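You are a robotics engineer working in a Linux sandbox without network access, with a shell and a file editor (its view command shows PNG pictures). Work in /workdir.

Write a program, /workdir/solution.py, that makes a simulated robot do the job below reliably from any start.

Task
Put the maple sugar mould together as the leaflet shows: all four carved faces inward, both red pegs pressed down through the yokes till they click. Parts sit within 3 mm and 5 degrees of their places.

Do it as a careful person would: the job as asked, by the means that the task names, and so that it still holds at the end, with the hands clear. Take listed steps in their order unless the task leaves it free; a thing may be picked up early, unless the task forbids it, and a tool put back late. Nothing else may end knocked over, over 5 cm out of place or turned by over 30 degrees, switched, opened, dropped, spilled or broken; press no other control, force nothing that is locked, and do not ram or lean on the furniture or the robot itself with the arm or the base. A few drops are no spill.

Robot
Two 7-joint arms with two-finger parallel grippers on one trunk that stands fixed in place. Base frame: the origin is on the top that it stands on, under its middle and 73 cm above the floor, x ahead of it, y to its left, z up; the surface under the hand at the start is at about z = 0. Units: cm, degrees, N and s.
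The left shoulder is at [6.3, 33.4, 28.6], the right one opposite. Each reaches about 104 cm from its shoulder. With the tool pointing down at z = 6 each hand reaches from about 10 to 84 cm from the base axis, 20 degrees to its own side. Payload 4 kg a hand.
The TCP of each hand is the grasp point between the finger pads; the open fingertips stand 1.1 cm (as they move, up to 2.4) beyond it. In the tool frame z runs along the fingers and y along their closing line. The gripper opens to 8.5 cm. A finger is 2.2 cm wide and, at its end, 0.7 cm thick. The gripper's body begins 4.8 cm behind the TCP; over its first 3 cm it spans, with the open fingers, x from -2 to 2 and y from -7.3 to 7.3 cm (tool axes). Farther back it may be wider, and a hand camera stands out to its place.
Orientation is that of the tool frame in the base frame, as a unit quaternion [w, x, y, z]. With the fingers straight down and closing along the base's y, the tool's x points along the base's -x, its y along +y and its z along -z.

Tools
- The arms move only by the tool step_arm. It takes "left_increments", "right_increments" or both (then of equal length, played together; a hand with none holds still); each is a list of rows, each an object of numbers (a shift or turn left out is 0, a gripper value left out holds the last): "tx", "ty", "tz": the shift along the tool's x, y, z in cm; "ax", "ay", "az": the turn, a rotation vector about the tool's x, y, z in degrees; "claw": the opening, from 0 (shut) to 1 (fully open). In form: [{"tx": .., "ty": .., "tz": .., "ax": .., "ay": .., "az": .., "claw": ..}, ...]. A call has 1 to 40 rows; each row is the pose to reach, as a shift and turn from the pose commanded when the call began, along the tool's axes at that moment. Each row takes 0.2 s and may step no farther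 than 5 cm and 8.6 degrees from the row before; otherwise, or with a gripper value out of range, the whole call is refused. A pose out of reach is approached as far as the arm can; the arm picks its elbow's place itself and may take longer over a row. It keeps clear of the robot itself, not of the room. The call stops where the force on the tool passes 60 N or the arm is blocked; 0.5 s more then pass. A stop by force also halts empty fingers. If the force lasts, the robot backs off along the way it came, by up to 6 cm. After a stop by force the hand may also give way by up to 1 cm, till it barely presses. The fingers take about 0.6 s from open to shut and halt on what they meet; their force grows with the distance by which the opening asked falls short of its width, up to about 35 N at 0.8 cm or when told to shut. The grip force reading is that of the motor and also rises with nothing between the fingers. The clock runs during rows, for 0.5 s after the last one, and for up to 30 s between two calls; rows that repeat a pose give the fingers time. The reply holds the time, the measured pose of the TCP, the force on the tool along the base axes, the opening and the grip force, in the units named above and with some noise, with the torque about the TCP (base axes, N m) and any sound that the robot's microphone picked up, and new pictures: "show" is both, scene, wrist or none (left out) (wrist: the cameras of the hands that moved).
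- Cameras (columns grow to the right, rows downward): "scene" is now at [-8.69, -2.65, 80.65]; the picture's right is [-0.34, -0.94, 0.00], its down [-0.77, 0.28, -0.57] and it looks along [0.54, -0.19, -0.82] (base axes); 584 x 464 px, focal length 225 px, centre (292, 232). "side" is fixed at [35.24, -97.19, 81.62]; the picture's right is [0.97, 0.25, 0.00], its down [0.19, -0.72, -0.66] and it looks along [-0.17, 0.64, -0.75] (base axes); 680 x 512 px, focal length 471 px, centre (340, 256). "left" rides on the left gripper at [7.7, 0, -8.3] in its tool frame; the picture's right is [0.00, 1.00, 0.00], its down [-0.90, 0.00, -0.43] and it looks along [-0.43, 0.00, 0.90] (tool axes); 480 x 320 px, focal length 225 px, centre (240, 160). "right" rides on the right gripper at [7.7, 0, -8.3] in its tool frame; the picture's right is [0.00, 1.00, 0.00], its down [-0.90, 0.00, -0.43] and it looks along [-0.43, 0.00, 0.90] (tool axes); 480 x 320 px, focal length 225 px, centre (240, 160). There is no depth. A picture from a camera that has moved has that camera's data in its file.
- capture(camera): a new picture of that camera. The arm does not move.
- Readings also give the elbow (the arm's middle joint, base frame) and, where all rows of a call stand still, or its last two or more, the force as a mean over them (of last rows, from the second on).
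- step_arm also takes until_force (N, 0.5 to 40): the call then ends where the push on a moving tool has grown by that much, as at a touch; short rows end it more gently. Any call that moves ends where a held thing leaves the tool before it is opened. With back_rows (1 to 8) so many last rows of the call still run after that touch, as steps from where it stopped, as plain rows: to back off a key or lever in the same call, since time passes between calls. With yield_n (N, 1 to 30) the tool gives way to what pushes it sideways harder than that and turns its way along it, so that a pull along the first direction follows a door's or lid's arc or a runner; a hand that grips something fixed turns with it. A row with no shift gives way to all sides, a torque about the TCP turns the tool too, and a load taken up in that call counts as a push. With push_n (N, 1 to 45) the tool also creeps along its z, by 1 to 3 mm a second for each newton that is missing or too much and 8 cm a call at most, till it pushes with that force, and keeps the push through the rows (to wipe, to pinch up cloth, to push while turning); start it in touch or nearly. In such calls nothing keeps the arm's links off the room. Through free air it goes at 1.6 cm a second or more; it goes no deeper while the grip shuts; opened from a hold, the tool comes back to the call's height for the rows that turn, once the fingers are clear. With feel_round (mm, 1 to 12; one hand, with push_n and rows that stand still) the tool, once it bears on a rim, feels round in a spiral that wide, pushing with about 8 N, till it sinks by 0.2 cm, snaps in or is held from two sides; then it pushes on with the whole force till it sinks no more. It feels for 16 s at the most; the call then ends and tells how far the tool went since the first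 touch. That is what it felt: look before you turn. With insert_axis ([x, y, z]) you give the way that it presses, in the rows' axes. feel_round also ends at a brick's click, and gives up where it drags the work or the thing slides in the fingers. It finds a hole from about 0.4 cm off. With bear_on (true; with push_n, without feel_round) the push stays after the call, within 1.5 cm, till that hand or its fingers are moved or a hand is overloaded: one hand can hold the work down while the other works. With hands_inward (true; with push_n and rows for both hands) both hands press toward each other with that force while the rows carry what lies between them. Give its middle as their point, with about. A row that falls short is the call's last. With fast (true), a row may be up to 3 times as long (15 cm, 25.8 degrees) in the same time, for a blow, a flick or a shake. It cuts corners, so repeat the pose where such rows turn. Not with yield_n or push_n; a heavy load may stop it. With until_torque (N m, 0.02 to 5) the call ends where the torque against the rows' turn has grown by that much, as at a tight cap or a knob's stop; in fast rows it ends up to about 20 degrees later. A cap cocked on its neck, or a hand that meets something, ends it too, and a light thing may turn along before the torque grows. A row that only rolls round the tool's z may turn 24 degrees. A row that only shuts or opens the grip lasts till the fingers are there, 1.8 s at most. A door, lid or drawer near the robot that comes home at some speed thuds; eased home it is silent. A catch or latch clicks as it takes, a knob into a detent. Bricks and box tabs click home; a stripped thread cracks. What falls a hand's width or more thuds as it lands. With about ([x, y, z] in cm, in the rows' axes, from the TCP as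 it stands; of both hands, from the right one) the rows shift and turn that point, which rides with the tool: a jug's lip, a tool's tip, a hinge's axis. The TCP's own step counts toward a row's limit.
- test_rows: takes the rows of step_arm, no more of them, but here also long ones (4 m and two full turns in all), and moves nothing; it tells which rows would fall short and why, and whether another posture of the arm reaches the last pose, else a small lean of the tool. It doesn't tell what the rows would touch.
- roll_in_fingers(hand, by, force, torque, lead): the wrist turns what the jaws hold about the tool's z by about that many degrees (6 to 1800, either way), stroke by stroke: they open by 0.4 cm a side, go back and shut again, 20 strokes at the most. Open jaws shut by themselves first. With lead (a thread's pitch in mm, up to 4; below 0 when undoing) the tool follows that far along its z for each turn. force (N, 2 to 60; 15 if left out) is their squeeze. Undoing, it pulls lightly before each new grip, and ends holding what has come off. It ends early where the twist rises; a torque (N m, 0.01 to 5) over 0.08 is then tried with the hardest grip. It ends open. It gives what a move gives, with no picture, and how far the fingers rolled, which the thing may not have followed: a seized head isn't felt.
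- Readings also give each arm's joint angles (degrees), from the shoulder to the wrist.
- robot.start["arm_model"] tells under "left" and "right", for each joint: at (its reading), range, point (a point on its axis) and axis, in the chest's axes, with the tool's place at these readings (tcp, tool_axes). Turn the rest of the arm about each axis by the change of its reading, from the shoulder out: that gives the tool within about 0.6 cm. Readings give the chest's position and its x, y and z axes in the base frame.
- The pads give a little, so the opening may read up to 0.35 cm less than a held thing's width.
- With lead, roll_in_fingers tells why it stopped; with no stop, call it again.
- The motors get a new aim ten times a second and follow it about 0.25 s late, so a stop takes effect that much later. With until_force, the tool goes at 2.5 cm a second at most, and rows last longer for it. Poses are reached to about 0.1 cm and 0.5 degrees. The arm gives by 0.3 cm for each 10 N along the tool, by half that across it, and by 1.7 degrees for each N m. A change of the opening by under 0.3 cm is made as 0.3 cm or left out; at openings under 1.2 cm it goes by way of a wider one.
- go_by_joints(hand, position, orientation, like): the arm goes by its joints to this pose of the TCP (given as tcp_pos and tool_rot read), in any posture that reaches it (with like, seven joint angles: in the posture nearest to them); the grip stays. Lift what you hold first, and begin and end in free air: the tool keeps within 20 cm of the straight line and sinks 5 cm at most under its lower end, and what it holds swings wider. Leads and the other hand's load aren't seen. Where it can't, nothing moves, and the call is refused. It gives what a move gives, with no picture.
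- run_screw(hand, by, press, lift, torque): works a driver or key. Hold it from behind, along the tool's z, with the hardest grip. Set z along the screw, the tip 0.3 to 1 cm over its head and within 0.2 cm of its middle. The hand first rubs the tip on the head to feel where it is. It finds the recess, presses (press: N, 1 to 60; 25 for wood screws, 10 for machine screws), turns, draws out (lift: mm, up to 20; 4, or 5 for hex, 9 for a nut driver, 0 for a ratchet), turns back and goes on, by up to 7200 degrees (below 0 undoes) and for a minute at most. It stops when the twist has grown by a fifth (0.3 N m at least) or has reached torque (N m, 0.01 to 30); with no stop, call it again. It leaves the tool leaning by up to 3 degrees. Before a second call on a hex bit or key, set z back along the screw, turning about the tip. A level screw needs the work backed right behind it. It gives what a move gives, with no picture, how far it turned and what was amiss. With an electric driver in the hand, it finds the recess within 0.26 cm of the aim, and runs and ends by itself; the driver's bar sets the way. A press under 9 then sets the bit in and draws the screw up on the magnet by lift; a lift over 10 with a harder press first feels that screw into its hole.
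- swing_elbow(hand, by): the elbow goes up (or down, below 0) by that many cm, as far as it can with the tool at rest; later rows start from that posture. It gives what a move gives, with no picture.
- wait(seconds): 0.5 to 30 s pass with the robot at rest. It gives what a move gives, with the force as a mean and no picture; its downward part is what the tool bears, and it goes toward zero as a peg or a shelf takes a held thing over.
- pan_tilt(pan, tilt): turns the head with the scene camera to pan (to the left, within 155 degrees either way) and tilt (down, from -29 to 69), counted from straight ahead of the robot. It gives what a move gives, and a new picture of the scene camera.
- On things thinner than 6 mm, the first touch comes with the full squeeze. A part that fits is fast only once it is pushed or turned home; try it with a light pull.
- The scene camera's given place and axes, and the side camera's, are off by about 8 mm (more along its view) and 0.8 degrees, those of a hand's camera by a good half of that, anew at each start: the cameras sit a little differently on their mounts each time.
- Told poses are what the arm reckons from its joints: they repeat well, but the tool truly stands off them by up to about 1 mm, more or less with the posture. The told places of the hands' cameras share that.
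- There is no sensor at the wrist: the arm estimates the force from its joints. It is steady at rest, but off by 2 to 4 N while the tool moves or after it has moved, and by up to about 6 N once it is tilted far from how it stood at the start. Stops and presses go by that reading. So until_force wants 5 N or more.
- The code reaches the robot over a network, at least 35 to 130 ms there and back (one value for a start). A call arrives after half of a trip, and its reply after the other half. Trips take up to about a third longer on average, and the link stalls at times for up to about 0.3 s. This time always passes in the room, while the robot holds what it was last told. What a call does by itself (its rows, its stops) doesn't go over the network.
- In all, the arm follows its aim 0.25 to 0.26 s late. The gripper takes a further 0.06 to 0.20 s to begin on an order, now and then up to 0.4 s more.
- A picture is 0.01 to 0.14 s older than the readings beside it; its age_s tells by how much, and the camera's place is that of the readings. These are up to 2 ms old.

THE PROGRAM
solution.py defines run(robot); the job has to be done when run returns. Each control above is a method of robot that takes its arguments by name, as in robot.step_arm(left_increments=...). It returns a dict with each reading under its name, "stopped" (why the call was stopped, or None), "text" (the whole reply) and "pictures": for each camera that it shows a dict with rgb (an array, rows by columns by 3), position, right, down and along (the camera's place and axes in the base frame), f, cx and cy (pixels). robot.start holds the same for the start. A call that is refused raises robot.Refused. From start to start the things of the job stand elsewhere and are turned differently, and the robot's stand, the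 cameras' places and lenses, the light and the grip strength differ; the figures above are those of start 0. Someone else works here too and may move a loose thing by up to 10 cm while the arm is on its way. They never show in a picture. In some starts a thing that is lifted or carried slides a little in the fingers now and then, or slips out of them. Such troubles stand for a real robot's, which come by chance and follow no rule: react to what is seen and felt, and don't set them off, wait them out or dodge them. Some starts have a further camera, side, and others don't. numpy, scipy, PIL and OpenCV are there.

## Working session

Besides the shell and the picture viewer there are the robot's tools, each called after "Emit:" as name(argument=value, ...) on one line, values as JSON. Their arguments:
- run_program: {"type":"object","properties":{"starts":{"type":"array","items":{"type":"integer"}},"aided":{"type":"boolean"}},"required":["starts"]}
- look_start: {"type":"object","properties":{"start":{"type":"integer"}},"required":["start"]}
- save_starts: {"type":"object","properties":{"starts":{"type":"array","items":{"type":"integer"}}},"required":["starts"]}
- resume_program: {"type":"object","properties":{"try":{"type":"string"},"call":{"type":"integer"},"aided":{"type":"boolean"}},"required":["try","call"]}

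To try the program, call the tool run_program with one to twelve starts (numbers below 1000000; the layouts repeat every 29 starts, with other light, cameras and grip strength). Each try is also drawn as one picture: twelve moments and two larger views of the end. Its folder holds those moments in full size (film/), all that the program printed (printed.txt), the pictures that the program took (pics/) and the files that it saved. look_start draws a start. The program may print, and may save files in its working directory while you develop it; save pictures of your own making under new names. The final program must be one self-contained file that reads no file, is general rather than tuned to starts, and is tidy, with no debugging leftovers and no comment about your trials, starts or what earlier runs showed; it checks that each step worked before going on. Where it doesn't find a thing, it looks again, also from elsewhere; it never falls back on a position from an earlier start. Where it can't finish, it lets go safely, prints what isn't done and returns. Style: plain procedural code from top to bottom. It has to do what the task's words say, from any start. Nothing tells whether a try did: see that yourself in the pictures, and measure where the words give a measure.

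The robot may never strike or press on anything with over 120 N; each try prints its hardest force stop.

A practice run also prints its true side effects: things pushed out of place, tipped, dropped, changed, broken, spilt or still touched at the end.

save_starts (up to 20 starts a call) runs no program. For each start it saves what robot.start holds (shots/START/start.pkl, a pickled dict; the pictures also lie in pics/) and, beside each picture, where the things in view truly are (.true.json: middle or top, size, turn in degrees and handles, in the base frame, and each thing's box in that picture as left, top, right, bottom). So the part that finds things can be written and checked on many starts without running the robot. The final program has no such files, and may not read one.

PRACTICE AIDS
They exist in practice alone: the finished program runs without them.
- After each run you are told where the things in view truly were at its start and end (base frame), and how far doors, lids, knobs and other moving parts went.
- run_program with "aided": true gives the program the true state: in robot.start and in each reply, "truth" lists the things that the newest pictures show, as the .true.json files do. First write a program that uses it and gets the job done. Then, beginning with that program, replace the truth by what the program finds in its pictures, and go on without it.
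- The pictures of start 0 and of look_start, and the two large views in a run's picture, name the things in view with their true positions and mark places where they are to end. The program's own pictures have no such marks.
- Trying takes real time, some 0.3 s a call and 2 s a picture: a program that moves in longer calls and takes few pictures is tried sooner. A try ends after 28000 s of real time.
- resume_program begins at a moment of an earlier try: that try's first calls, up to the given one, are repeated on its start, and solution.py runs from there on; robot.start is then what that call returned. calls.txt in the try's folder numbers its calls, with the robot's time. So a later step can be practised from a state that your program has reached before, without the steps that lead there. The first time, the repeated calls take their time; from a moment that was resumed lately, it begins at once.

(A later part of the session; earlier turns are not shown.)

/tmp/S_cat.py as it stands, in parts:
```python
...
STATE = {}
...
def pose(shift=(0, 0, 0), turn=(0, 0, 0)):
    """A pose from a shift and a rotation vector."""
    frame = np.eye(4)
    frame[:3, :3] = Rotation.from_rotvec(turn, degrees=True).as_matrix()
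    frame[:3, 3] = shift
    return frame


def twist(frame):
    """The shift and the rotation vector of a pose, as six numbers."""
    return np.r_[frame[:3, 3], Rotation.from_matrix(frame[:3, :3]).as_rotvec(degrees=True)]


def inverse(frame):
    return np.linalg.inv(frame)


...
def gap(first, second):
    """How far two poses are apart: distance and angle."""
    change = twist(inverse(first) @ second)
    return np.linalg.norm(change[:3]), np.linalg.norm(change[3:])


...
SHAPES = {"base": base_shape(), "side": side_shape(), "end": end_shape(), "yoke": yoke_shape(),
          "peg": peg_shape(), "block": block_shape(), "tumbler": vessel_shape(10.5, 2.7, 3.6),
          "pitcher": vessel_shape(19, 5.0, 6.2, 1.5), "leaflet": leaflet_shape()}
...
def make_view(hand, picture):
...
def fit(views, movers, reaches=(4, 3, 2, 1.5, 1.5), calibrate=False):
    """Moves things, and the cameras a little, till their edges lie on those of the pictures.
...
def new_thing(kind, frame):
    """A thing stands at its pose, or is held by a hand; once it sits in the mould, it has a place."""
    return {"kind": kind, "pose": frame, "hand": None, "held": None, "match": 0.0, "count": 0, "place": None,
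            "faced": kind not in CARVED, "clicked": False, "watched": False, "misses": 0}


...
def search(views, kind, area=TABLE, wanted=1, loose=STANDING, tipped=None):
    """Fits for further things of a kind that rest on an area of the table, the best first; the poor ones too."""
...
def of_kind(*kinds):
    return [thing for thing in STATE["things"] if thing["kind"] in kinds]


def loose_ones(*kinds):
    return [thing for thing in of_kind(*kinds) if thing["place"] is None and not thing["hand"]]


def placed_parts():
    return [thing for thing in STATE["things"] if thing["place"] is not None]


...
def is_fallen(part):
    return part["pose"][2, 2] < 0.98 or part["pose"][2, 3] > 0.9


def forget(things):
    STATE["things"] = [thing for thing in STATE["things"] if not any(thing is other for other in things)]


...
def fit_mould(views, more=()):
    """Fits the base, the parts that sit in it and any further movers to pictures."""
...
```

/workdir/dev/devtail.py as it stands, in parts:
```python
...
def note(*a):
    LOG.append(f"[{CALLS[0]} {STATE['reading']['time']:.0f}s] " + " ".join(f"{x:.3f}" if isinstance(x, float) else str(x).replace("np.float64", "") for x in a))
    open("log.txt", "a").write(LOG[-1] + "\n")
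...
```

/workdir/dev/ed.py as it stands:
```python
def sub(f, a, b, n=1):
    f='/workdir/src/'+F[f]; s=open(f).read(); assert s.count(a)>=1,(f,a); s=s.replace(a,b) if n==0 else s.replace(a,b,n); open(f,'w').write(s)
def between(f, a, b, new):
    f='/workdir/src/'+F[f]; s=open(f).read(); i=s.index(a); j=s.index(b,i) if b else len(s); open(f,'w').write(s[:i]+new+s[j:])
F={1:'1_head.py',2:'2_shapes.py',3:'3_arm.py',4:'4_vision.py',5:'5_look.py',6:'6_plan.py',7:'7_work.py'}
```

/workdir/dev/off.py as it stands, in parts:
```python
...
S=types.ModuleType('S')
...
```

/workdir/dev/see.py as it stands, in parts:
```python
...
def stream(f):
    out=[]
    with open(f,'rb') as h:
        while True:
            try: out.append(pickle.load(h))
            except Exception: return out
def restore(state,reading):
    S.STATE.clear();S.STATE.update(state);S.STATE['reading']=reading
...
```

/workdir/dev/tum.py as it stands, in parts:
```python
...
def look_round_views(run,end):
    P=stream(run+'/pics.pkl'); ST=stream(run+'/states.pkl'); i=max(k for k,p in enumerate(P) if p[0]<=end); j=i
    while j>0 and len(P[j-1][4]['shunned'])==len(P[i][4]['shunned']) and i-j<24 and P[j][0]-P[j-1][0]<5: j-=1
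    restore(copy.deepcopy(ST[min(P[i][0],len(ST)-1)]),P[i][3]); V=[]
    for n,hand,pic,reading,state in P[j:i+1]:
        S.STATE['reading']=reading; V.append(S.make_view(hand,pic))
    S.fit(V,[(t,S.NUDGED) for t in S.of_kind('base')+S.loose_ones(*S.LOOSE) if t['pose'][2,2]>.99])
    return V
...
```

View /tmp/a.png

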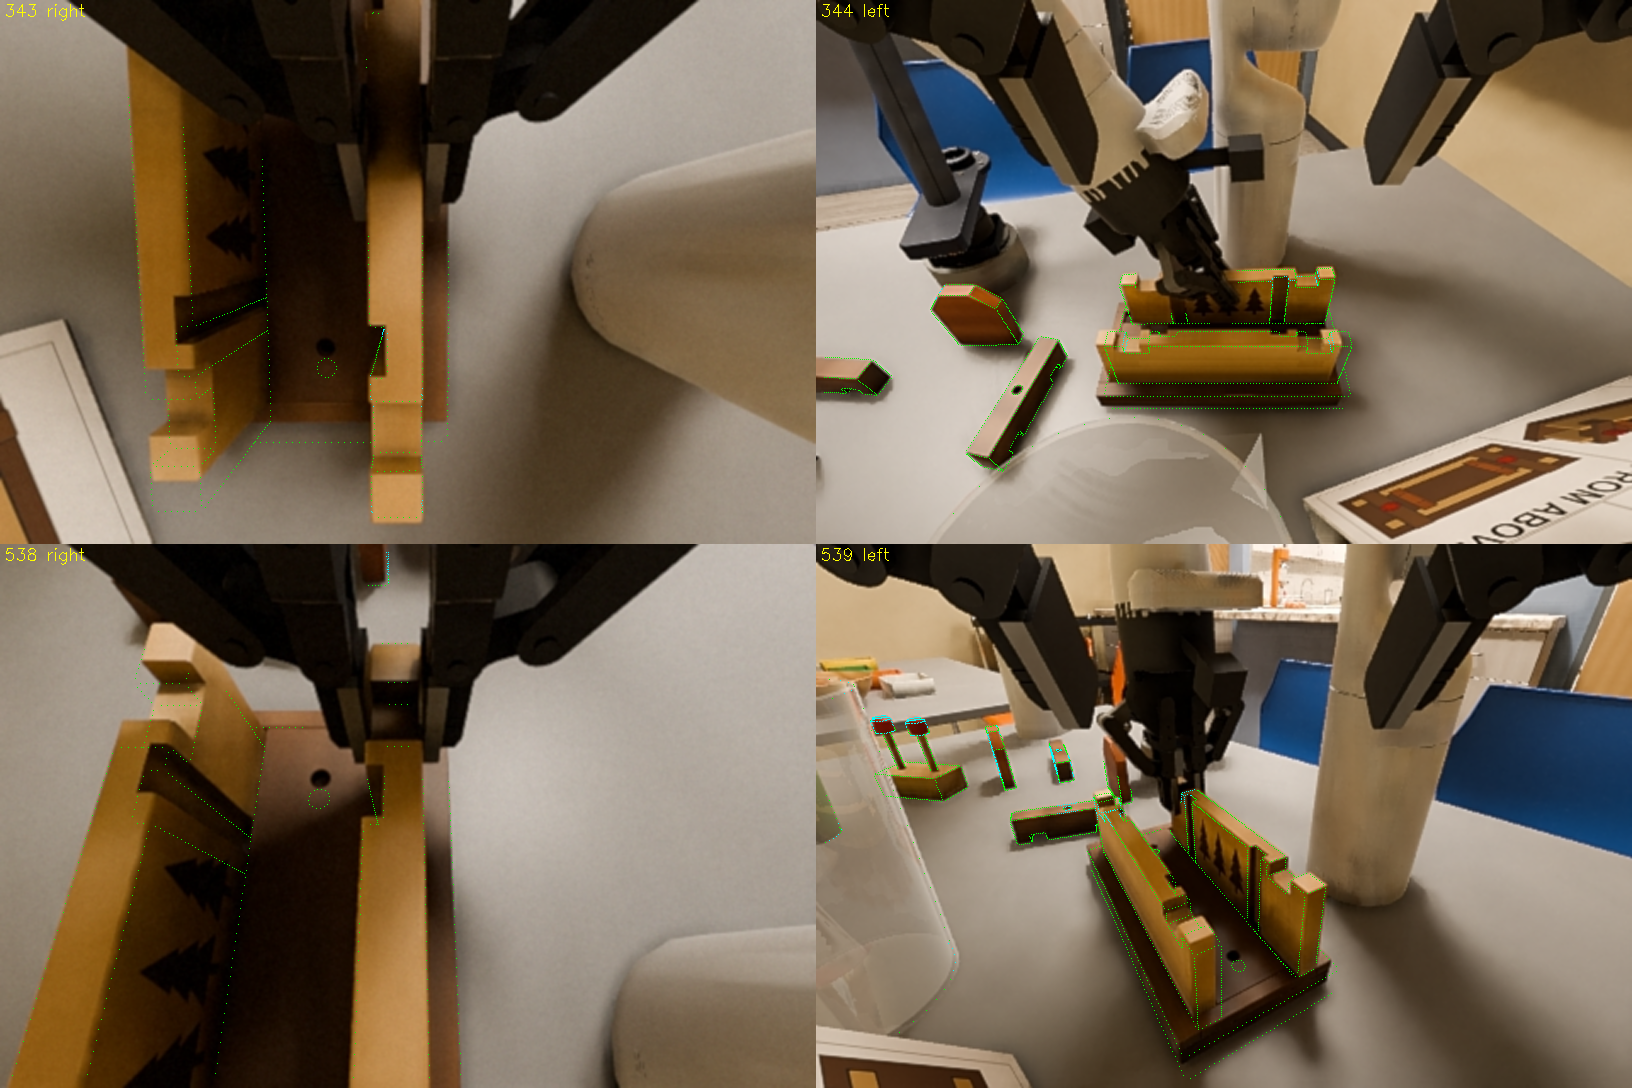

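```bash
cd /workdir && cp -r src /tmp/src_ctx8 && cat > dev/fb.py <<'E'
# fb.py run every : multi-start base fit on recorded picture pairs
import sys;sys.path.insert(0,'/workdir/dev')
from see import *
def trial(views):
    base,=S.of_kind('base'); start=base['pose']; out=[]
    for along in (0,.6,-.6,1.2,-1.2,1.8,-1.8,2.4,-2.4):
        base['pose']=start@S.pose((along,0,0))
        S.fit_mould([dict(v) for v in views])
        P=[base]+S.placed_parts()
        out.append((sum(p['match']*p['count'] for p in P)/(sum(p['count'] for p in P)+1),S.twist(S.inverse(start)@base['pose'])[[0,1,5]],base['match']))
    return out
every=int(sys.argv[1])
for run in sys.argv[2:]:
    P=stream(run+'/pics.pkl'); k=0
    for a,b in zip(P,P[1:]):
        held=[t for t in a[4]['things'] if t['hand']]
        if not held or a[1]!=held[0]['hand']: continue
        base=[t for t in a[4]['things'] if t['kind']=='base'][0]
        if np.linalg.norm(np.array(a[3][a[1]+'_tcp_pos'])[:2]-base['pose'][:2,3])>14: continue
        k+=1
        if k%every: continue
        restore(a[4],a[3]); views=[S.make_view(a[1],a[2])]
        if b[0]==a[0]+1 and b[1]!=a[1]: views.append(dict(S.make_view(b[1],b[2]),partner=views[0]))
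        t0=time.time(); out=trial(views)
        far=[o for o in out if abs(o[1][0]-out[0][1][0])>0.3]
        best=max(far,key=lambda o:o[0]) if far else (0,np.zeros(3),0)
        print(run[5:],a[0],held[0]['kind'],len(views),f"own {out[0][0]:.2f} (base {out[0][2]:.2f}) other {best[0]:.2f} gain {best[0]-out[0][0]:+.2f}",best[1],f"{time.time()-t0:.1f}s",flush=True)
E
export OMP_NUM_THREADS=1; (timeout 500 python3 dev/fb.py 6 runs/018_start103 > /tmp/fb1.txt &  timeout 500 python3 dev/fb.py 8 runs/016_start* > /tmp/fb2.txt; wait); cat /tmp/fb1.txt; cat /tmp/fb2.txt
```

```text
018_start103 268 side 2 own 0.89 (base 0.89) other 0.80 gain -0.09 [-0.832  0.058 -0.101] 0.5s
018_start103 343 side 2 own 0.49 (base 0.60) other 0.82 gain +0.33 [ 0.887 -0.044 -0.029] 0.6s
018_start103 365 side 2 own 0.50 (base 0.62) other 0.82 gain +0.32 [ 0.862 -0.036 -0.016] 0.6s
018_start103 389 side 2 own 0.50 (base 0.63) other 0.78 gain +0.28 [ 0.752  0.065 -0.351] 0.5s
018_start103 415 side 2 own 0.51 (base 0.63) other 0.79 gain +0.28 [ 0.833 -0.036 -0.73 ] 0.5s
018_start103 441 side 2 own 0.52 (base 0.67) other 0.79 gain +0.27 [ 0.825 -0.003  0.134] 0.5s
018_start103 465 side 2 own 0.56 (base 0.73) other 0.80 gain +0.25 [ 0.714 -0.227 -0.677] 0.6s
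018_start103 487 side 2 own 0.56 (base 0.75) other 0.83 gain +0.28 [ 0.835 -0.031  0.04 ] 0.5s
018_start103 538 side 2 own 0.49 (base 0.60) other 0.81 gain +0.31 [ 0.904 -0.055 -0.02 ] 0.6s
018_start103 560 side 2 own 0.45 (base 0.57) other 0.76 gain +0.31 [ 0.933 -0.077 -0.096] 0.6s
018_start103 582 side 2 own 0.48 (base 0.63) other 0.82 gain +0.33 [ 1.033 -0.029  0.032] 0.6s
018_start103 604 side 2 own 0.49 (base 0.64) other 0.83 gain +0.33 [ 1.034 -0.087 -0.525] 0.6s
018_start103 626 side 2 own 0.48 (base 0.64) other 0.82 gain +0.34 [ 1.019 -0.003  0.133] 0.8s
018_start103 648 side 2 own 0.48 (base 0.60) other 0.82 gain +0.33 [ 1.047 -0.064 -0.016] 0.9s
018_start103 670 side 2 own 0.49 (base 0.62) other 0.83 gain +0.34 [ 1.04  -0.049 -0.002] 1.0s
018_start103 722 side 2 own 0.93 (base 0.93) other 0.80 gain -0.13 [ 1.011 -0.027 -0.072] 0.8s
018_start103 767 side 2 own 0.70 (base 0.79) other 0.51 gain -0.19 [ 0.919  0.027 -0.065] 0.9s
018_start103 827 end 2 own 0.85 (base 0.85) other 0.53 gain -0.32 [-0.791 -0.001  0.086] 1.4s
018_start103 869 yoke 2 own 0.73 (base 0.69) other 0.47 gain -0.26 [1.357 0.005 0.029] 1.3s
018_start103 984 yoke 2 own 0.83 (base 0.69) other 0.42 gain -0.42 [ 0.77  -0.033 -0.036] 1.3s
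016_start1 116 side 2 own 0.78 (base 0.70) other 0.45 gain -0.33 [ 0.833 -0.058 -0.157] 0.7s
016_start1 242 end 2 own 0.85 (base 0.85) other 0.49 gain -0.36 [-1.192  0.007 -0.033] 1.0s
016_start1 337 yoke 2 own 0.71 (base 0.56) other 0.42 gain -0.29 [ 1.173 -0.016 -0.272] 1.4s
016_start1 391 yoke 2 own 0.81 (base 0.79) other 0.48 gain -0.34 [-1.821 -0.005 -0.076] 0.9s
016_start1 467 peg 2 own 0.81 (base 0.72) other 0.47 gain -0.34 [-0.493 -0.014  0.063] 1.0s
016_start10 132 side 2 own 0.73 (base 0.66) other 0.40 gain -0.33 [-0.979 -0.032  0.537] 0.6s
016_start10 200 end 2 own 0.74 (base 0.77) other 0.52 gain -0.22 [-0.322 -0.058  0.323] 1.2s
016_start10 426 yoke 2 own 0.78 (base 0.73) other 0.48 gain -0.30 [ 1.144 -0.046 -0.166] 1.0s
016_start10 502 peg 2 own 0.83 (base 0.71) other 0.51 gain -0.32 [ 0.708  0.004 -0.181] 1.1s
016_start12 122 side 2 own 0.84 (base 0.82) other 0.55 gain -0.29 [-1.682 -0.157  0.785] 0.6s
016_start12 189 end 2 own 0.77 (base 0.77) other 0.52 gain -0.25 [-1.275  0.001  0.018] 0.7s
016_start12 380 yoke 2 own 0.77 (base 0.68) other 0.43 gain -0.34 [0.993 0.044 0.177] 1.0s
016_start12 455 peg 2 own 0.86 (base 0.84) other 0.43 gain -0.43 [0.869 0.031 0.011] 1.7s
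016_start13 121 side 2 own 0.85 (base 0.83) other 0.58 gain -0.27 [0.48  0.118 0.298] 0.5s
016_start13 189 end 2 own 0.85 (base 0.88) other 0.56 gain -0.29 [0.629 0.03  0.265] 0.9s
016_start13 295 yoke 2 own 0.86 (base 0.79) other 0.55 gain -0.30 [-0.607  0.012  0.05 ] 1.0s
016_start13 341 peg 2 own 0.92 (base 0.89) other 0.84 gain -0.08 [-0.436 -0.01  -0.023] 1.4s
016_start13 397 peg 2 own 0.91 (base 0.91) other 0.51 gain -0.39 [-0.793 -0.025 -0.498] 1.3s
016_start14 127 side 2 own 0.89 (base 0.88) other 0.60 gain -0.29 [ 1.077 -0.135  0.119] 0.5s
016_start14 193 end 2 own 0.86 (base 0.83) other 0.58 gain -0.28 [-1.073  0.02  -0.034] 0.8s
016_start14 325 yoke 2 own 0.83 (base 0.78) other 0.45 gain -0.38 [-1.105  0.025  0.247] 1.0s
016_start14 400 peg 2 own 0.85 (base 0.88) other 0.63 gain -0.21 [-0.374  0.019 -0.038] 1.2s
016_start15 131 side 2 own 0.85 (base 0.87) other 0.58 gain -0.28 [0.472 0.199 0.11 ] 1.0s
016_start15 194 end 2 own 0.79 (base 0.67) other 0.43 gain -0.36 [-0.759 -0.039 -0.138] 1.4s
016_start15 261 yoke 2 own 0.80 (base 0.82) other 0.49 gain -0.31 [-0.934  0.014  0.064] 1.2s
016_start15 340 peg 2 own 0.80 (base 0.64) other 0.47 gain -0.34 [ 0.534  0.16  -0.127] 1.1s
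016_start24 120 side 2 own 0.75 (base 0.72) other 0.47 gain -0.28 [-0.965 -0.125  1.035] 0.8s
016_start24 189 end 2 own 0.73 (base 0.68) other 0.53 gain -0.20 [0.449 0.062 0.225] 1.0s
016_start24 256 yoke 2 own 0.80 (base 0.63) other 0.46 gain -0.34 [-0.668 -0.088  0.129] 1.5s
016_start24 575 peg 2 own 0.83 (base 0.86) other 0.49 gain -0.34 [-0.955  0.124  0.085] 1.2s
016_start24 605 peg 2 own 0.83 (base 0.84) other 0.55 gain -0.29 [-0.544 -0.021 -0.062] 0.8s
016_start24 637 peg 2 own 0.82 (base 0.83) other 0.49 gain -0.34 [-0.812 -0.008  0.053] 0.9s
016_start24 670 peg 2 own 0.83 (base 0.81) other 0.52 gain -0.30 [-0.542 -0.001  0.015] 0.8s
016_start27 109 side 1 own 0.75 (base 0.65) other 0.56 gain -0.18 [-2.401 -0.28   0.882] 0.2s
016_start27 177 end 2 own 0.69 (base 0.60) other 0.46 gain -0.23 [ 0.873 -0.02   0.147] 0.7s
016_start27 251 yoke 2 own 0.66 (base 0.46) other 0.36 gain -0.30 [ 1.038 -0.001  0.148] 0.9s
016_start27 299 peg 2 own 0.85 (base 0.70) other 0.65 gain -0.20 [ 0.324  0.015 -0.052] 1.1s
016_start27 359 peg 2 own 0.82 (base 0.68) other 0.39 gain -0.42 [-1.028  0.006 -0.07 ] 1.0s
016_start4 116 side 2 own 0.91 (base 0.91) other 0.67 gain -0.25 [0.814 0.029 0.121] 1.2s
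016_start4 165 end 2 own 0.94 (base 0.96) other 0.68 gain -0.26 [-0.393  0.009  0.072] 1.5s
016_start4 228 yoke 2 own 0.82 (base 0.84) other 0.55 gain -0.27 [-0.679 -0.003 -0.035] 1.0s
016_start4 279 yoke 2 own 0.85 (base 0.85) other 0.59 gain -0.27 [ 0.872 -0.014  0.019] 1.0s
016_start4 360 peg 2 own 0.88 (base 0.85) other 0.56 gain -0.32 [-0.911 -0.01   0.041] 1.1s
016_start5 128 side 2 own 0.77 (base 0.73) other 0.52 gain -0.25 [ 0.772 -0.098  0.823] 0.6s
016_start5 191 end 2 own 0.85 (base 0.87) other 0.55 gain -0.30 [-0.74  -0.014  0.276] 0.8s
016_start5 257 yoke 2 own 0.84 (base 0.70) other 0.50 gain -0.34 [-0.679 -0.075  0.14 ] 0.9s
016_start5 572 peg 2 own 0.63 (base 0.69) other 0.60 gain -0.03 [ 0.657  0.026 -0.036] 1.2s
016_start7 126 side 2 own 0.73 (base 0.71) other 0.50 gain -0.24 [ 0.745 -0.087  0.124] 0.8s
016_start7 196 end 2 own 0.87 (base 0.82) other 0.53 gain -0.34 [-0.653 -0.043 -0.083] 1.3s
016_start7 247 yoke 2 own 0.80 (base 0.76) other 0.51 gain -0.29 [0.934 0.066 0.116] 1.3s
016_start7 300 yoke 2 own 0.78 (base 0.75) other 0.53 gain -0.25 [-0.566  0.025 -0.089] 1.0s
016_start7 374 peg 2 own 0.88 (base 0.87) other 0.76 gain -0.12 [-0.302 -0.002  0.021] 1.1s
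016_start8 113 side 2 own 0.58 (base 0.65) other 0.37 gain -0.21 [ 0.845 -0.069  0.902] 1.0s
016_start8 182 end 2 own 0.84 (base 0.82) other 0.50 gain -0.34 [1.112 0.021 0.157] 1.2s
016_start8 252 yoke 2 own 0.77 (base 0.68) other 0.44 gain -0.33 [1.713 0.093 0.668] 1.1s
```

```bash
cd /workdir && export OMP_NUM_THREADS=1; (timeout 500 python3 dev/fb.py 12 runs/018_start102 > /tmp/fb1.txt &) ; cat > /tmp/when.py <<'E'
import sys;sys.path.insert(0,'/workdir/dev')
from see import *
P=stream(sys.argv[1]+'/pics.pkl')
for a in P:
    if int(sys.argv[2])<=a[0]<=int(sys.argv[3]):
        restore(a[4],a[3]); v=S.make_view(a[1],a[2]); base,=S.of_kind('base'); start=base['pose']; out=[]
        for along in (0,.6,-.6,1.2,-1.2):
            base['pose']=start@S.pose((along,0,0)); S.fit_mould([dict(v)]); Q=[base]+S.placed_parts()
            out.append((sum(p['match']*p['count'] for p in Q)/(sum(p['count'] for p in Q)+1),sum(p['count'] for p in Q),S.twist(base['pose'])[[0,1,5]]))
        b=max(out,key=lambda o:o[0]); print(a[0],a[1],S.twist(start)[[0,1,5]],f"own {out[0][0]:.2f} best {b[0]:.2f} n {b[1]:.0f}",b[2])
E
python3 /tmp/when.py runs/018_start103 262 340; sed -n 94,128p runs/018_start103/log.txt | cut -c1-170; sleep 45; cat /tmp/fb1.txt
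```

```text
265 right [  20.466   24.411 -107.091] own 0.95 best 0.95 n 129 [  20.562   24.274 -106.885]
266 left [  20.466   24.411 -107.091] own 0.96 best 0.96 n 289 [  20.472   24.322 -106.77 ]
268 right [  20.494   24.337 -106.841] own 0.83 best 0.83 n 168 [  20.591   24.307 -106.958]
269 left [  20.494   24.337 -106.841] own 0.90 best 0.90 n 177 [  20.463   24.317 -106.825]
271 right [  20.548   24.262 -106.933] own 0.81 best 0.81 n 158 [  20.914   25.404 -106.996]
272 left [  20.548   24.262 -106.933] own 0.89 best 0.89 n 165 [  20.448   24.304 -106.878]
276 right [  20.518   24.242 -106.97 ] own 0.78 best 0.78 n 139 [  20.564   24.335 -107.085]
277 left [  20.518   24.242 -106.97 ] own 0.92 best 0.92 n 152 [  20.448   24.405 -106.92 ]
281 left [  20.519   24.348 -107.056] own 0.90 best 0.91 n 552 [  20.463   24.396 -106.921]
282 right [  20.519   24.348 -107.056] own 0.89 best 0.89 n 522 [  20.558   24.389 -107.019]
287 left [  20.523   24.396 -107.002] own 0.89 best 0.89 n 499 [  20.503   24.291 -106.976]
289 left [  20.523   24.396 -107.002] own 0.81 best 0.81 n 467 [  20.459   24.162 -106.759]
291 left [  20.523   24.396 -107.002] own 0.87 best 0.87 n 182 [  20.523   24.396 -107.002]
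301 left [  20.523   24.396 -107.002] own 0.00 best 0.00 n 0 [  20.523   24.396 -107.002]
302 right [  20.523   24.396 -107.002] own 0.88 best 0.88 n 343 [  20.469   24.928 -106.975]
308 left [  20.449   25.203 -107.005] own 0.00 best 0.00 n 0 [  20.449   25.203 -107.005]
314 right [  20.449   25.203 -107.005] own 0.63 best 0.71 n 25 [  20.299   24.711 -107.132]
319 right [  20.449   25.203 -107.005] own 0.00 best 0.00 n 0 [  20.449   25.203 -107.005]
321 right [  20.449   25.203 -107.005] own 0.00 best 0.00 n 0 [  20.449   25.203 -107.005]
323 right [  20.449   25.203 -107.005] own 0.00 best 0.00 n 0 [  20.449   25.203 -107.005]
332 right [  20.449   25.203 -107.005] own 0.43 best 0.81 n 349 [  20.665   24.251 -106.869]
333 left [  20.449   25.203 -107.005] own 0.73 best 0.94 n 860 [  20.451   24.407 -106.977]
335 right [  20.872   25.126 -107.004] own 0.30 best 0.63 n 347 [  20.589   24.259 -107.277]
336 left [  20.872   25.126 -107.004] own 0.67 best 0.91 n 727 [  20.467   24.397 -107.027]
338 right [  20.87    25.101 -107.056] own 0.31 best 0.67 n 346 [  20.648   24.26  -106.954]
339 left [  20.87    25.101 -107.056] own 0.65 best 0.92 n 658 [  20.462   24.39  -107.033]
[250 935s] plan side right 30.151 [  0.      0.      6.298   0.    180.      0.   ] mould [  23.715   23.412    1.382    0.043   -0.022 -107.091]
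[255 961s] refit side [ 0.075  0.123  0.018 -0.002  0.     0.005] 0.898 281.600
[255 961s] around [('side', (0.89), 278), ('side', (0.72), 149), ('yoke', (0.81), 142)]
[257 965s] refit side [ 0.003 -0.003 -0.001 -0.     0.008 -0.039] 0.925 290.400
[259 967s] refit side [ 0.016  0.001 -0.     0.     0.004 -0.021] 0.840 226.300
[260 969s] picked [ 0.088 -0.005 -0.069 -0.024 -0.277  0.029] 1.480
[263 974s] watch 4 158.175
[266 980s] SLID [-0.03  -0.003  0.106 -0.072 -0.622  0.041] 0.849 0.849 485.300 1
[266 980s] mould [((0.97), 418), ((0.9), 492)] [ 0.001  0.001 -0.042 -0.079 -0.012 -0.005]
[266 980s] miss [-0.097  0.075 -8.688 -0.1    0.695  0.329]
[269 985s] held [ 0.001  0.012  0.018  0.014  0.395 -0.036] 0.841 0.841 439.600 1
[269 985s] mould [((0.89), 341), ((0.91), 436)] [ 0.001  0.01   0.003  0.013  0.193 -0.026]
[269 985s] miss [-0.039  0.021 -0.67   0.137  0.112 -0.261]
[272 986s] held [-0.     0.01  -0.    -0.004  0.426 -0.017] 0.819 0.819 402.800 1
[272 986s] mould [((0.87), 324), ((0.88), 399)] [-0.001  0.008 -0.013 -0.003  0.28   0.003]
[272 986s] miss [ 0.072 -0.004 -0.397  0.078 -0.198 -0.137]
[273 988s] last [ 0.048  0.011  0.003  0.148 -0.105  0.275]
[277 991s] held [ 0.001  0.005  0.006 -0.006  0.666 -0.008] 0.796 0.796 341.800 1
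[277 991s] mould [((0.87), 292), ((0.87), 340)] [ 0.001  0.003 -0.022 -0.009  0.344  0.004]
[277 991s] down 0 [-0.008  0.023  0.053 -0.074 -0.003 -0.269] 0.055 [-0.3  1.   0.5]
[282 996s] seated? side [ 0.032 -0.042  0.002 -0.522 -0.024 -0.264] 0.908 0.920 679.300
[282 996s] carving side [ 1. -1.] 0
[282 996s] plan side left 121.866 [  3.521   1.021   3.3    84.923 -35.176 -35.176] stage [ 21.65  -26.858  10.    -46.724 -80.928 -46.724]
[287 1026s] refit side [-0.017 -0.     0.05   0.    -0.047 -0.001] 0.893 226.000
[287 1026s] around [('side', (0.88), 226)]
[289 1029s] refit side [-0.083  0.001 -0.014  0.001  0.064 -0.002] 0.807 324.100
[291 1031s] refit side [-0.012  0.001 -0.009  0.002  0.09   0.005] 0.922 230.400
[292 1033s] picked [-0.038  0.029 -0.073  0.039  0.354 -0.133] 6.600
[298 1054s] watch 38 93.131
[302 1063s] held [ 0.025 -0.008  0.016 -0.027  0.055 -0.055] 0.883 0.883 401.100 1
[302 1063s] around [('block', (0.84), 91), ('end', (0.89), 108)]
[304 1072s] put down -0.000
[308 1077s] refit side [-0.     0.077 -0.021  0.866 -0.    -0.001] 0.943 327.000
[314 1106s] carving side [0.    0.977] 1
[314 1106s] plan side right 113.167 [  -0.849    0.       6.071 -173.867    0.     -46.587] mould [17.196 26.197  1.375 -0.026 -0.04  72.995]
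018_start102 225 side 2 own 0.48 (base 0.49) other 0.83 gain +0.34 [ 2.563 -0.068  1.898] 0.6s
018_start102 271 side 2 own 0.62 (base 0.62) other 0.76 gain +0.14 [ 1.978 -0.146 -0.468] 0.4s
018_start102 318 side 2 own 0.70 (base 0.71) other 0.73 gain +0.03 [ 1.146 -0.078 -0.463] 0.4s
018_start102 364 side 2 own 0.73 (base 0.73) other 0.78 gain +0.06 [ 1.182 -0.074 -0.061] 0.4s
018_start102 500 side 2 own 0.73 (base 0.73) other 0.84 gain +0.11 [0.853 0.024 0.009] 0.8s
018_start102 547 side 2 own 0.74 (base 0.74) other 0.85 gain +0.10 [0.762 0.034 0.182] 0.7s
018_start102 594 side 2 own 0.75 (base 0.75) other 0.88 gain +0.13 [ 0.835  0.02  -0.058] 0.5s
018_start102 639 side 2 own 0.89 (base 0.89) other 0.99 gain +0.10 [0.968 0.033 0.043] 0.8s
018_start102 684 side 2 own 0.85 (base 0.85) other 0.95 gain +0.11 [ 0.952  0.067 -0.044] 0.7s
018_start102 734 side 2 own 0.84 (base 0.85) other 0.95 gain +0.11 [0.884 0.073 0.064] 0.7s
018_start102 781 side 2 own 0.86 (base 0.86) other 0.96 gain +0.10 [ 0.9    0.028 -0.221] 0.8s
018_start102 853 side 2 own 0.80 (base 0.80) other 0.91 gain +0.11 [ 0.947  0.125 -0.353] 0.5s
018_start102 901 side 2 own 0.82 (base 0.82) other 0.92 gain +0.10 [0.681 0.028 0.206] 0.5s
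018_start102 948 side 2 own 0.81 (base 0.81) other 0.91 gain +0.10 [ 0.906  0.194 -0.302] 0.5s
018_start102 993 side 2 own 0.83 (base 0.84) other 0.93 gain +0.10 [0.801 0.009 0.005] 0.5s
018_start102 1037 side 2 own 0.77 (base 0.77) other 0.87 gain +0.10 [ 0.825 -0.034 -0.198] 0.5s
018_start102 1082 side 2 own 0.74 (base 0.74) other 0.84 gain +0.11 [0.856 0.013 0.075] 0.5s
018_start102 1129 side 2 own 0.79 (base 0.80) other 0.90 gain +0.10 [0.816 0.04  0.028] 0.8s
018_start102 1316 side 2 own 0.79 (base 0.79) other 0.90 gain +0.11 [ 0.915 -0.006 -0.079] 0.7s
018_start102 1364 side 2 own 0.81 (base 0.81) other 0.93 gain +0.12 [0.911 0.143 0.791] 0.5s
018_start102 1409 side 2 own 0.86 (base 0.86) other 0.96 gain +0.10 [ 0.875 -0.023  0.016] 0.4s
018_start102 1478 side 2 own 0.85 (base 0.85) other 0.98 gain +0.13 [ 0.861  0.124 -0.021] 0.5s
018_start102 1524 side 2 own 0.79 (base 0.79) other 0.90 gain +0.11 [0.853 0.133 0.352] 0.5s
018_start102 1569 side 2 own 0.77 (base 0.77) other 0.89 gain +0.12 [0.854 0.058 0.387] 0.5s
018_start102 1616 side 2 own 0.76 (base 0.76) other 0.88 gain +0.11 [0.927 0.025 0.027] 0.5s
018_start102 1660 side 2 own 0.77 (base 0.78) other 0.88 gain +0.10 [ 0.867 -0.089 -0.009] 0.7s
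018_start102 1706 side 2 own 0.77 (base 0.77) other 0.88 gain +0.12 [ 0.949 -0.088  0.017] 0.7s
018_start102 1754 side 2 own 0.76 (base 0.76) other 0.88 gain +0.12 [ 0.979 -0.112 -0.11 ] 0.6s
018_start102 1825 side 2 own 0.83 (base 0.83) other 0.97 gain +0.14 [ 0.827 -0.526 -0.414] 0.6s
018_start102 1870 side 2 own 0.87 (base 0.87) other 0.93 gain +0.06 [1.073 0.081 0.263] 0.5s
018_start102 1916 side 2 own 0.81 (base 0.82) other 0.91 gain +0.09 [0.895 0.06  0.001] 0.6s
018_start102 1960 side 2 own 0.86 (base 0.86) other 0.96 gain +0.10 [0.886 0.018 0.021] 0.5s
```

```bash
cd /workdir/dev && cat tum.py | head -40; python3 - <<'E'
from ed import *
between(4,'def fitted(','def search(','''# Half turns about a part's middle that leave its outline nearly the same.
LOOKALIKES = {"side": [(0, 0, 180), (180, 0, 0), (0, 180, 0)], "end": [(180, 0, 0)], "yoke": [(180, 0, 0)]}


def fitted(views, kind, frame, loose, reaches=(4, 3, 2, 1.5, 1.5)):
    """A new thing, fitted from a guess of its pose and from the poses that look like it."""
    middle = pose((0, 0, SHAPES[kind]["size"][2] / 2))
    turns = [(0, 0, 0)] + LOOKALIKES.get(kind, [])
    things = [new_thing(kind, frame @ middle @ pose(turn=turn) @ inverse(middle)) for turn in turns]
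    for thing in things:
        fit([dict(view) for view in views], [(thing, loose)], reaches)
    note("fitted", kind, [(round(t["match"], 3), int(t["count"]), round(t["pose"][2, 2], 1)) for t in things])
    return max(things, key=lambda thing: thing["match"])


''')
E
```

```text
# tum.py RUN call kind : general search on the pictures of the look-round that ends at that call
import sys; sys.path.insert(0,'/workdir/dev')
from see import *
import copy
def look_round_views(run,end):
    P=stream(run+'/pics.pkl'); ST=stream(run+'/states.pkl'); i=max(k for k,p in enumerate(P) if p[0]<=end); j=i
    while j>0 and len(P[j-1][4]['shunned'])==len(P[i][4]['shunned']) and i-j<24 and P[j][0]-P[j-1][0]<5: j-=1
    restore(copy.deepcopy(ST[min(P[i][0],len(ST)-1)]),P[i][3]); V=[]
    for n,hand,pic,reading,state in P[j:i+1]:
        S.STATE['reading']=reading; V.append(S.make_view(hand,pic))
    S.fit(V,[(t,S.NUDGED) for t in S.of_kind('base')+S.loose_ones(*S.LOOSE) if t['pose'][2,2]>.99])
    return V
if __name__=='__main__':
    run,end,kind=sys.argv[1],int(sys.argv[2]),sys.argv[3]
    V=look_round_views(run,end); ref=[t for t in S.loose_ones(kind) if t['pose'][2,2]<.9]; S.forget(ref)
    spot=S.STATE['spot'] if len(sys.argv)<5 else np.array([float(sys.argv[4]),float(sys.argv[5]),0])
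    print(len(V),spot,[S.twist(t['pose']) for t in ref]); t0=time.time()
    F=S.search_tumbled(V,kind,spot); print(f'{time.time()-t0:.0f}s')
    for t in F: print(round(t['match'],2),int(t['count']),S.twist(t['pose']))
    best=S.best_of(F,1)[0]; S.STATE['things'].append(best); c=S.apply(best['pose'],(0,0,S.SHAPES[kind]['size'][2]/2))
    ims=[]
    for v in sorted((v for v in V if S.is_in_sight(v,c[None],[])[0]),key=lambda v:np.linalg.norm(S.eye(v)[:3,3]-c))[:6]:
        im=draw(v,[best],sc=2.5,cover=False); u=S.project(v,c)[0]; x,y=int((479-u[0])*2.5),int((319-u[1])*2.5); im=np.pad(im,((150,150),(170,170),(0,0))); ims.append(im[y:y+300,x:x+340])
    sheet(ims,3,'/tmp/a.png')
```

```bash
cd /workdir && export OMP_NUM_THREADS=1; cat > dev/flip.py <<'E'
# flip.py RUN... : at each look-round, the match of each loose part against its lookalikes
import sys; sys.path.insert(0,'/workdir/dev')
from tum import *
import re
for run in sys.argv[1:]:
    ends=sorted({int(m.group(1)) for m in re.finditer(r'^\[(\d+) \d+s\] found block',open(run+'/log.txt').read(),re.M)})
    seen=[]
    for end in ends[:9]:
        V=look_round_views(run,end)
        for t in S.loose_ones('side','end','yoke'):
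            if any(k==t['kind'] and S.gap(p,t['pose'])[0]<.5 and n==(len(V)>17) for k,p,n in seen): continue
            seen.append((t['kind'],t['pose'],len(V)>17))
            S.forget([t]); out=[]
            S.note=lambda *a:out.append(a[2])
            S.fitted(V,t['kind'],t['pose'],S.ANYHOW if S.is_fallen(t) else S.STANDING); S.STATE['things'].append(t)
            m=[o[0] for o in out[0]]
            print(run[5:],end,len(V),t['kind'],'fallen' if S.is_fallen(t) else 'up',out[0][0][1],np.array(m),f"{m[0]-max(m[1:]):+.3f}",flush=True)
E
(timeout 560 python3 dev/flip.py runs/018_start110 runs/018_start10[0-4] > /tmp/f1.txt & timeout 560 python3 dev/flip.py runs/018_start10[5-9] runs/018_start111 > /tmp/f2.txt; wait); cat /tmp/f1.txt /tmp/f2.txt | wc -l;  cat /tmp/f1.txt /tmp/f2.txt | awk '{print $NF, $0}' | sort -g | head -50 | cut -d' ' -f2-
```

```text
199
018_start104 220 16 side fallen 2991 [0.546 0.383 0.433 0.611] -0.065
018_start104 249 25 side fallen 3365 [0.465 0.303 0.361 0.525] -0.060
018_start106 211 16 side fallen 1710 [0.774 0.777 0.642 0.653] -0.003
018_start107 112 16 side fallen 3490 [0.949 0.95  0.779 0.828] -0.001
018_start104 161 22 side fallen 5012 [0.932 0.932 0.779 0.729] +0.000
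018_start103 229 16 side fallen 1761 [0.919 0.916 0.8   0.748] +0.003
018_start104 142 16 side fallen 3038 [0.937 0.929 0.796 0.757] +0.008
018_start107 130 22 side fallen 6282 [0.955 0.942 0.743 0.811] +0.013
018_start108 36 16 side up 2123 [0.934 0.83  0.831 0.894] +0.040
018_start108 109 16 side up 2728 [0.954 0.873 0.859 0.912] +0.042
018_start106 240 25 side fallen 2714 [0.755 0.707 0.575 0.635] +0.048
018_start108 36 16 side up 2359 [0.957 0.86  0.852 0.9  ] +0.057
018_start109 36 16 side up 2810 [0.871 0.777 0.765 0.813] +0.058
018_start107 55 22 side up 5792 [0.913 0.854 0.793 0.838] +0.059
018_start100 51 22 side up 3732 [0.859 0.797 0.74  0.781] +0.062
018_start100 36 16 side up 3170 [0.853 0.788 0.738 0.778] +0.065
018_start107 36 16 side up 4958 [0.913 0.848 0.803 0.845] +0.065
018_start100 36 16 side up 2931 [0.926 0.823 0.792 0.858] +0.068
018_start104 278 25 side fallen 3063 [0.601 0.417 0.339 0.533] +0.068
018_start103 246 1 side fallen 431 [0.891 0.821 0.736 0.756] +0.070
018_start111 36 16 side up 3953 [0.876 0.761 0.734 0.806] +0.070
018_start102 36 16 side up 3994 [0.881 0.784 0.762 0.81 ] +0.071
018_start110 36 16 side up 4022 [0.819 0.747 0.706 0.748] +0.071
018_start104 36 16 side up 2340 [0.917 0.844 0.818 0.841] +0.073
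018_start105 36 16 side up 2489 [0.865 0.753 0.717 0.792] +0.073
018_start108 127 22 side up 4469 [0.949 0.844 0.802 0.876] +0.073
018_start108 55 22 side up 4075 [0.927 0.816 0.786 0.854] +0.073
018_start103 37 16 side up 1512 [0.934 0.791 0.746 0.859] +0.075
018_start109 53 22 side up 4088 [0.866 0.765 0.735 0.791] +0.075
018_start102 1210 16 side up 2052 [0.818 0.697 0.651 0.742] +0.076
018_start102 1244 25 side up 2061 [0.821 0.697 0.648 0.745] +0.076
018_start108 55 22 side up 3691 [0.953 0.858 0.817 0.877] +0.076
018_start111 52 22 side up 4545 [0.865 0.766 0.727 0.789] +0.076
018_start106 36 16 side up 3234 [0.833 0.737 0.7   0.756] +0.077
018_start107 36 16 side up 3331 [0.919 0.773 0.727 0.841] +0.078
018_start105 36 16 side up 1688 [0.878 0.723 0.688 0.799] +0.079
018_start110 55 22 side up 4396 [0.816 0.702 0.648 0.737] +0.079
018_start102 435 16 side up 3385 [0.898 0.787 0.728 0.816] +0.082
018_start102 52 22 side up 4906 [0.88  0.787 0.738 0.797] +0.083
018_start102 435 16 side fallen 2147 [0.877 0.741 0.718 0.793] +0.084
018_start106 54 22 side up 4461 [0.839 0.755 0.696 0.75 ] +0.084
018_start110 55 22 side up 5727 [0.838 0.748 0.699 0.753] +0.085
018_start103 37 16 side up 1510 [0.889 0.723 0.674 0.803] +0.086
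018_start104 53 22 side up 3410 [0.838 0.724 0.675 0.752] +0.086
018_start100 51 22 side up 4759 [0.922 0.81  0.754 0.833] +0.089
018_start104 36 16 side up 2219 [0.829 0.717 0.673 0.74 ] +0.089
018_start110 36 16 side up 2583 [0.813 0.698 0.635 0.723] +0.090
018_start101 52 22 side up 6659 [0.884 0.793 0.725 0.789] +0.091
018_start105 55 22 side up 4119 [0.893 0.764 0.718 0.802] +0.091
018_start106 36 16 side up 2293 [0.852 0.702 0.666 0.76 ] +0.092
```

```bash
cd /workdir; cat /tmp/f1.txt /tmp/f2.txt | grep -v side | awk '{print $NF, $0}' | sort -g | head -14 | cut -d' ' -f2-; grep start110 /tmp/f1.txt; cat /tmp/f1.txt /tmp/f2.txt | cut -d' ' -f1 | uniq -c
```

```text
018_start110 36 16 yoke up 1524 [0.843 0.716] +0.127
018_start107 355 16 yoke fallen 1770 [0.913 0.747] +0.166
018_start110 55 22 yoke up 2566 [0.825 0.654] +0.171
018_start107 378 25 yoke fallen 3711 [0.9   0.727] +0.173
018_start111 36 16 yoke up 1404 [0.919 0.745] +0.174
018_start106 54 22 yoke up 2197 [0.876 0.697] +0.179
018_start106 36 16 yoke up 2032 [0.873 0.693] +0.180
018_start105 339 16 yoke up 2290 [0.886 0.702] +0.184
018_start109 53 22 end up 1277 [0.707 0.521] +0.186
018_start109 36 16 end up 1265 [0.708 0.521] +0.187
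018_start109 36 16 yoke up 1663 [0.834 0.645] +0.189
018_start105 36 16 yoke up 2483 [0.87 0.68] +0.190
018_start103 37 16 yoke up 1624 [0.923 0.731] +0.192
018_start109 53 22 yoke up 1456 [0.867 0.672] +0.195
018_start110 36 16 side up 4022 [0.819 0.747 0.706 0.748] +0.071
018_start110 36 16 side up 2583 [0.813 0.698 0.635 0.723] +0.090
018_start110 36 16 end up 1941 [0.885 0.618] +0.267
018_start110 36 16 end up 1408 [0.875 0.593] +0.282
018_start110 36 16 yoke up 1855 [0.899 0.697] +0.202
018_start110 36 16 yoke up 1524 [0.843 0.716] +0.127
018_start110 55 22 side up 5727 [0.838 0.748 0.699 0.753] +0.085
018_start110 55 22 side up 4396 [0.816 0.702 0.648 0.737] +0.079
018_start110 55 22 end up 2010 [0.876 0.606] +0.270
018_start110 55 22 end up 1655 [0.846 0.578] +0.268
018_start110 55 22 yoke up 1862 [0.899 0.697] +0.202
018_start110 55 22 yoke up 2566 [0.825 0.654] +0.171
018_start110 202 16 end fallen 1043 [0.885 0.537] +0.348
018_start110 224 25 end fallen 2326 [0.916 0.545] +0.371
018_start110 373 16 end fallen 1420 [0.891 0.545] +0.346
018_start110 401 25 end fallen 2026 [0.912 0.547] +0.365
018_start110 473 16 end fallen 1885 [0.949 0.544] +0.405
     17 018_start110
     12 018_start100
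     16 018_start101
     27 018_start102
     15 018_start103
     17 018_start104
     18 018_start105
     19 018_start106
     16 018_start107
     14 018_start108
     14 018_start109
     14 018_start111
```

```bash
cd /workdir; export OMP_NUM_THREADS=1; sed -i 's/ends\[:9\]/ends[int(os.environ.get("FROM",0)):][:9]/' dev/flip.py; FROM=9 python3 dev/flip.py runs/018_start110 | grep yoke
```

```text
018_start110 497 25 yoke up 2658 [0.898 0.681] +0.217
018_start110 497 25 yoke up 2818 [0.86  0.685] +0.175
018_start110 645 16 yoke up 1871 [0.887 0.684] +0.203
018_start110 645 16 yoke up 1550 [0.844 0.716] +0.128
018_start110 748 16 yoke fallen 1402 [0.888 0.606] +0.282
018_start110 775 25 yoke fallen 3248 [0.874 0.597] +0.277
018_start110 848 16 yoke up 1839 [0.857 0.938] -0.081
018_start110 865 22 yoke up 2725 [0.8   0.918] -0.118
018_start110 1162 16 yoke up 1981 [0.846 0.925] -0.079
018_start110 1181 22 yoke up 2706 [0.829 0.915] -0.086
```

```bash
cd /workdir; python3 - <<'E'
import glob,re,collections
C=collections.Counter()
for f in sorted(glob.glob('runs/01[5-8]_start*/log.txt')):
    last=None;kind=None
    for l in open(f):
        m=re.search(r'\] plan (\w+)',l)
        if m or 'FAILED' in l or 'cpu' in l:
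            if last is not None:
                C[(kind,last,'fail' if 'FAILED' in l else 'ok')]+=1
                if last>=3: print(f[5:18],l[:14],kind,last,'fail' if 'FAILED' in l else 'ok')
            last=None
            if m: kind=m.group(1)
        m=re.search(r'\] down (\d+)',l)
        if m: last=int(m.group(1))
for k in sorted(C): print(k,C[k])
E
```

```text
015_start2/lo [488 958s] FAI yoke 12 fail
015_start20/l [947 2456s] FA yoke 12 fail
016_start24/l [713 1744s] cp peg 8 ok
017_start19/l [607 1599s] pl peg 7 ok
018_start100/ [313 734s] pla yoke 4 ok
018_start102/ [379 840s] FAI side 12 fail
018_start102/ [632 1332s] FA side 12 fail
018_start102/ [797 1539s] FA side 12 fail
018_start102/ [986 1847s] FA side 12 fail
018_start102/ [1144 2012s] F side 12 fail
018_start102/ [1446 2682s] F side 12 fail
018_start102/ [1631 2943s] F side 12 fail
018_start102/ [1793 3138s] F side 12 fail
018_start102/ [1977 3395s] F side 12 fail
018_start103/ [491 1335s] FA side 12 fail
018_start103/ [674 1597s] FA side 12 fail
018_start110/ [1117 3162s] F yoke 12 fail
('end', 0, 'fail') 2
('end', 0, 'ok') 77
('end', 1, 'ok') 1
('peg', 0, 'fail') 2
('peg', 0, 'ok') 53
('peg', 1, 'fail') 1
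('peg', 1, 'ok') 5
('peg', 2, 'ok') 1
('peg', 7, 'ok') 1
('peg', 8, 'ok') 1
('side', 0, 'fail') 2
('side', 0, 'ok') 82
('side', 1, 'ok') 7
('side', 2, 'ok') 3
('side', 12, 'fail') 11
('yoke', 0, 'fail') 4
('yoke', 0, 'ok') 57
('yoke', 1, 'ok') 11
('yoke', 2, 'ok') 2
('yoke', 4, 'ok') 1
('yoke', 12, 'fail') 3
```

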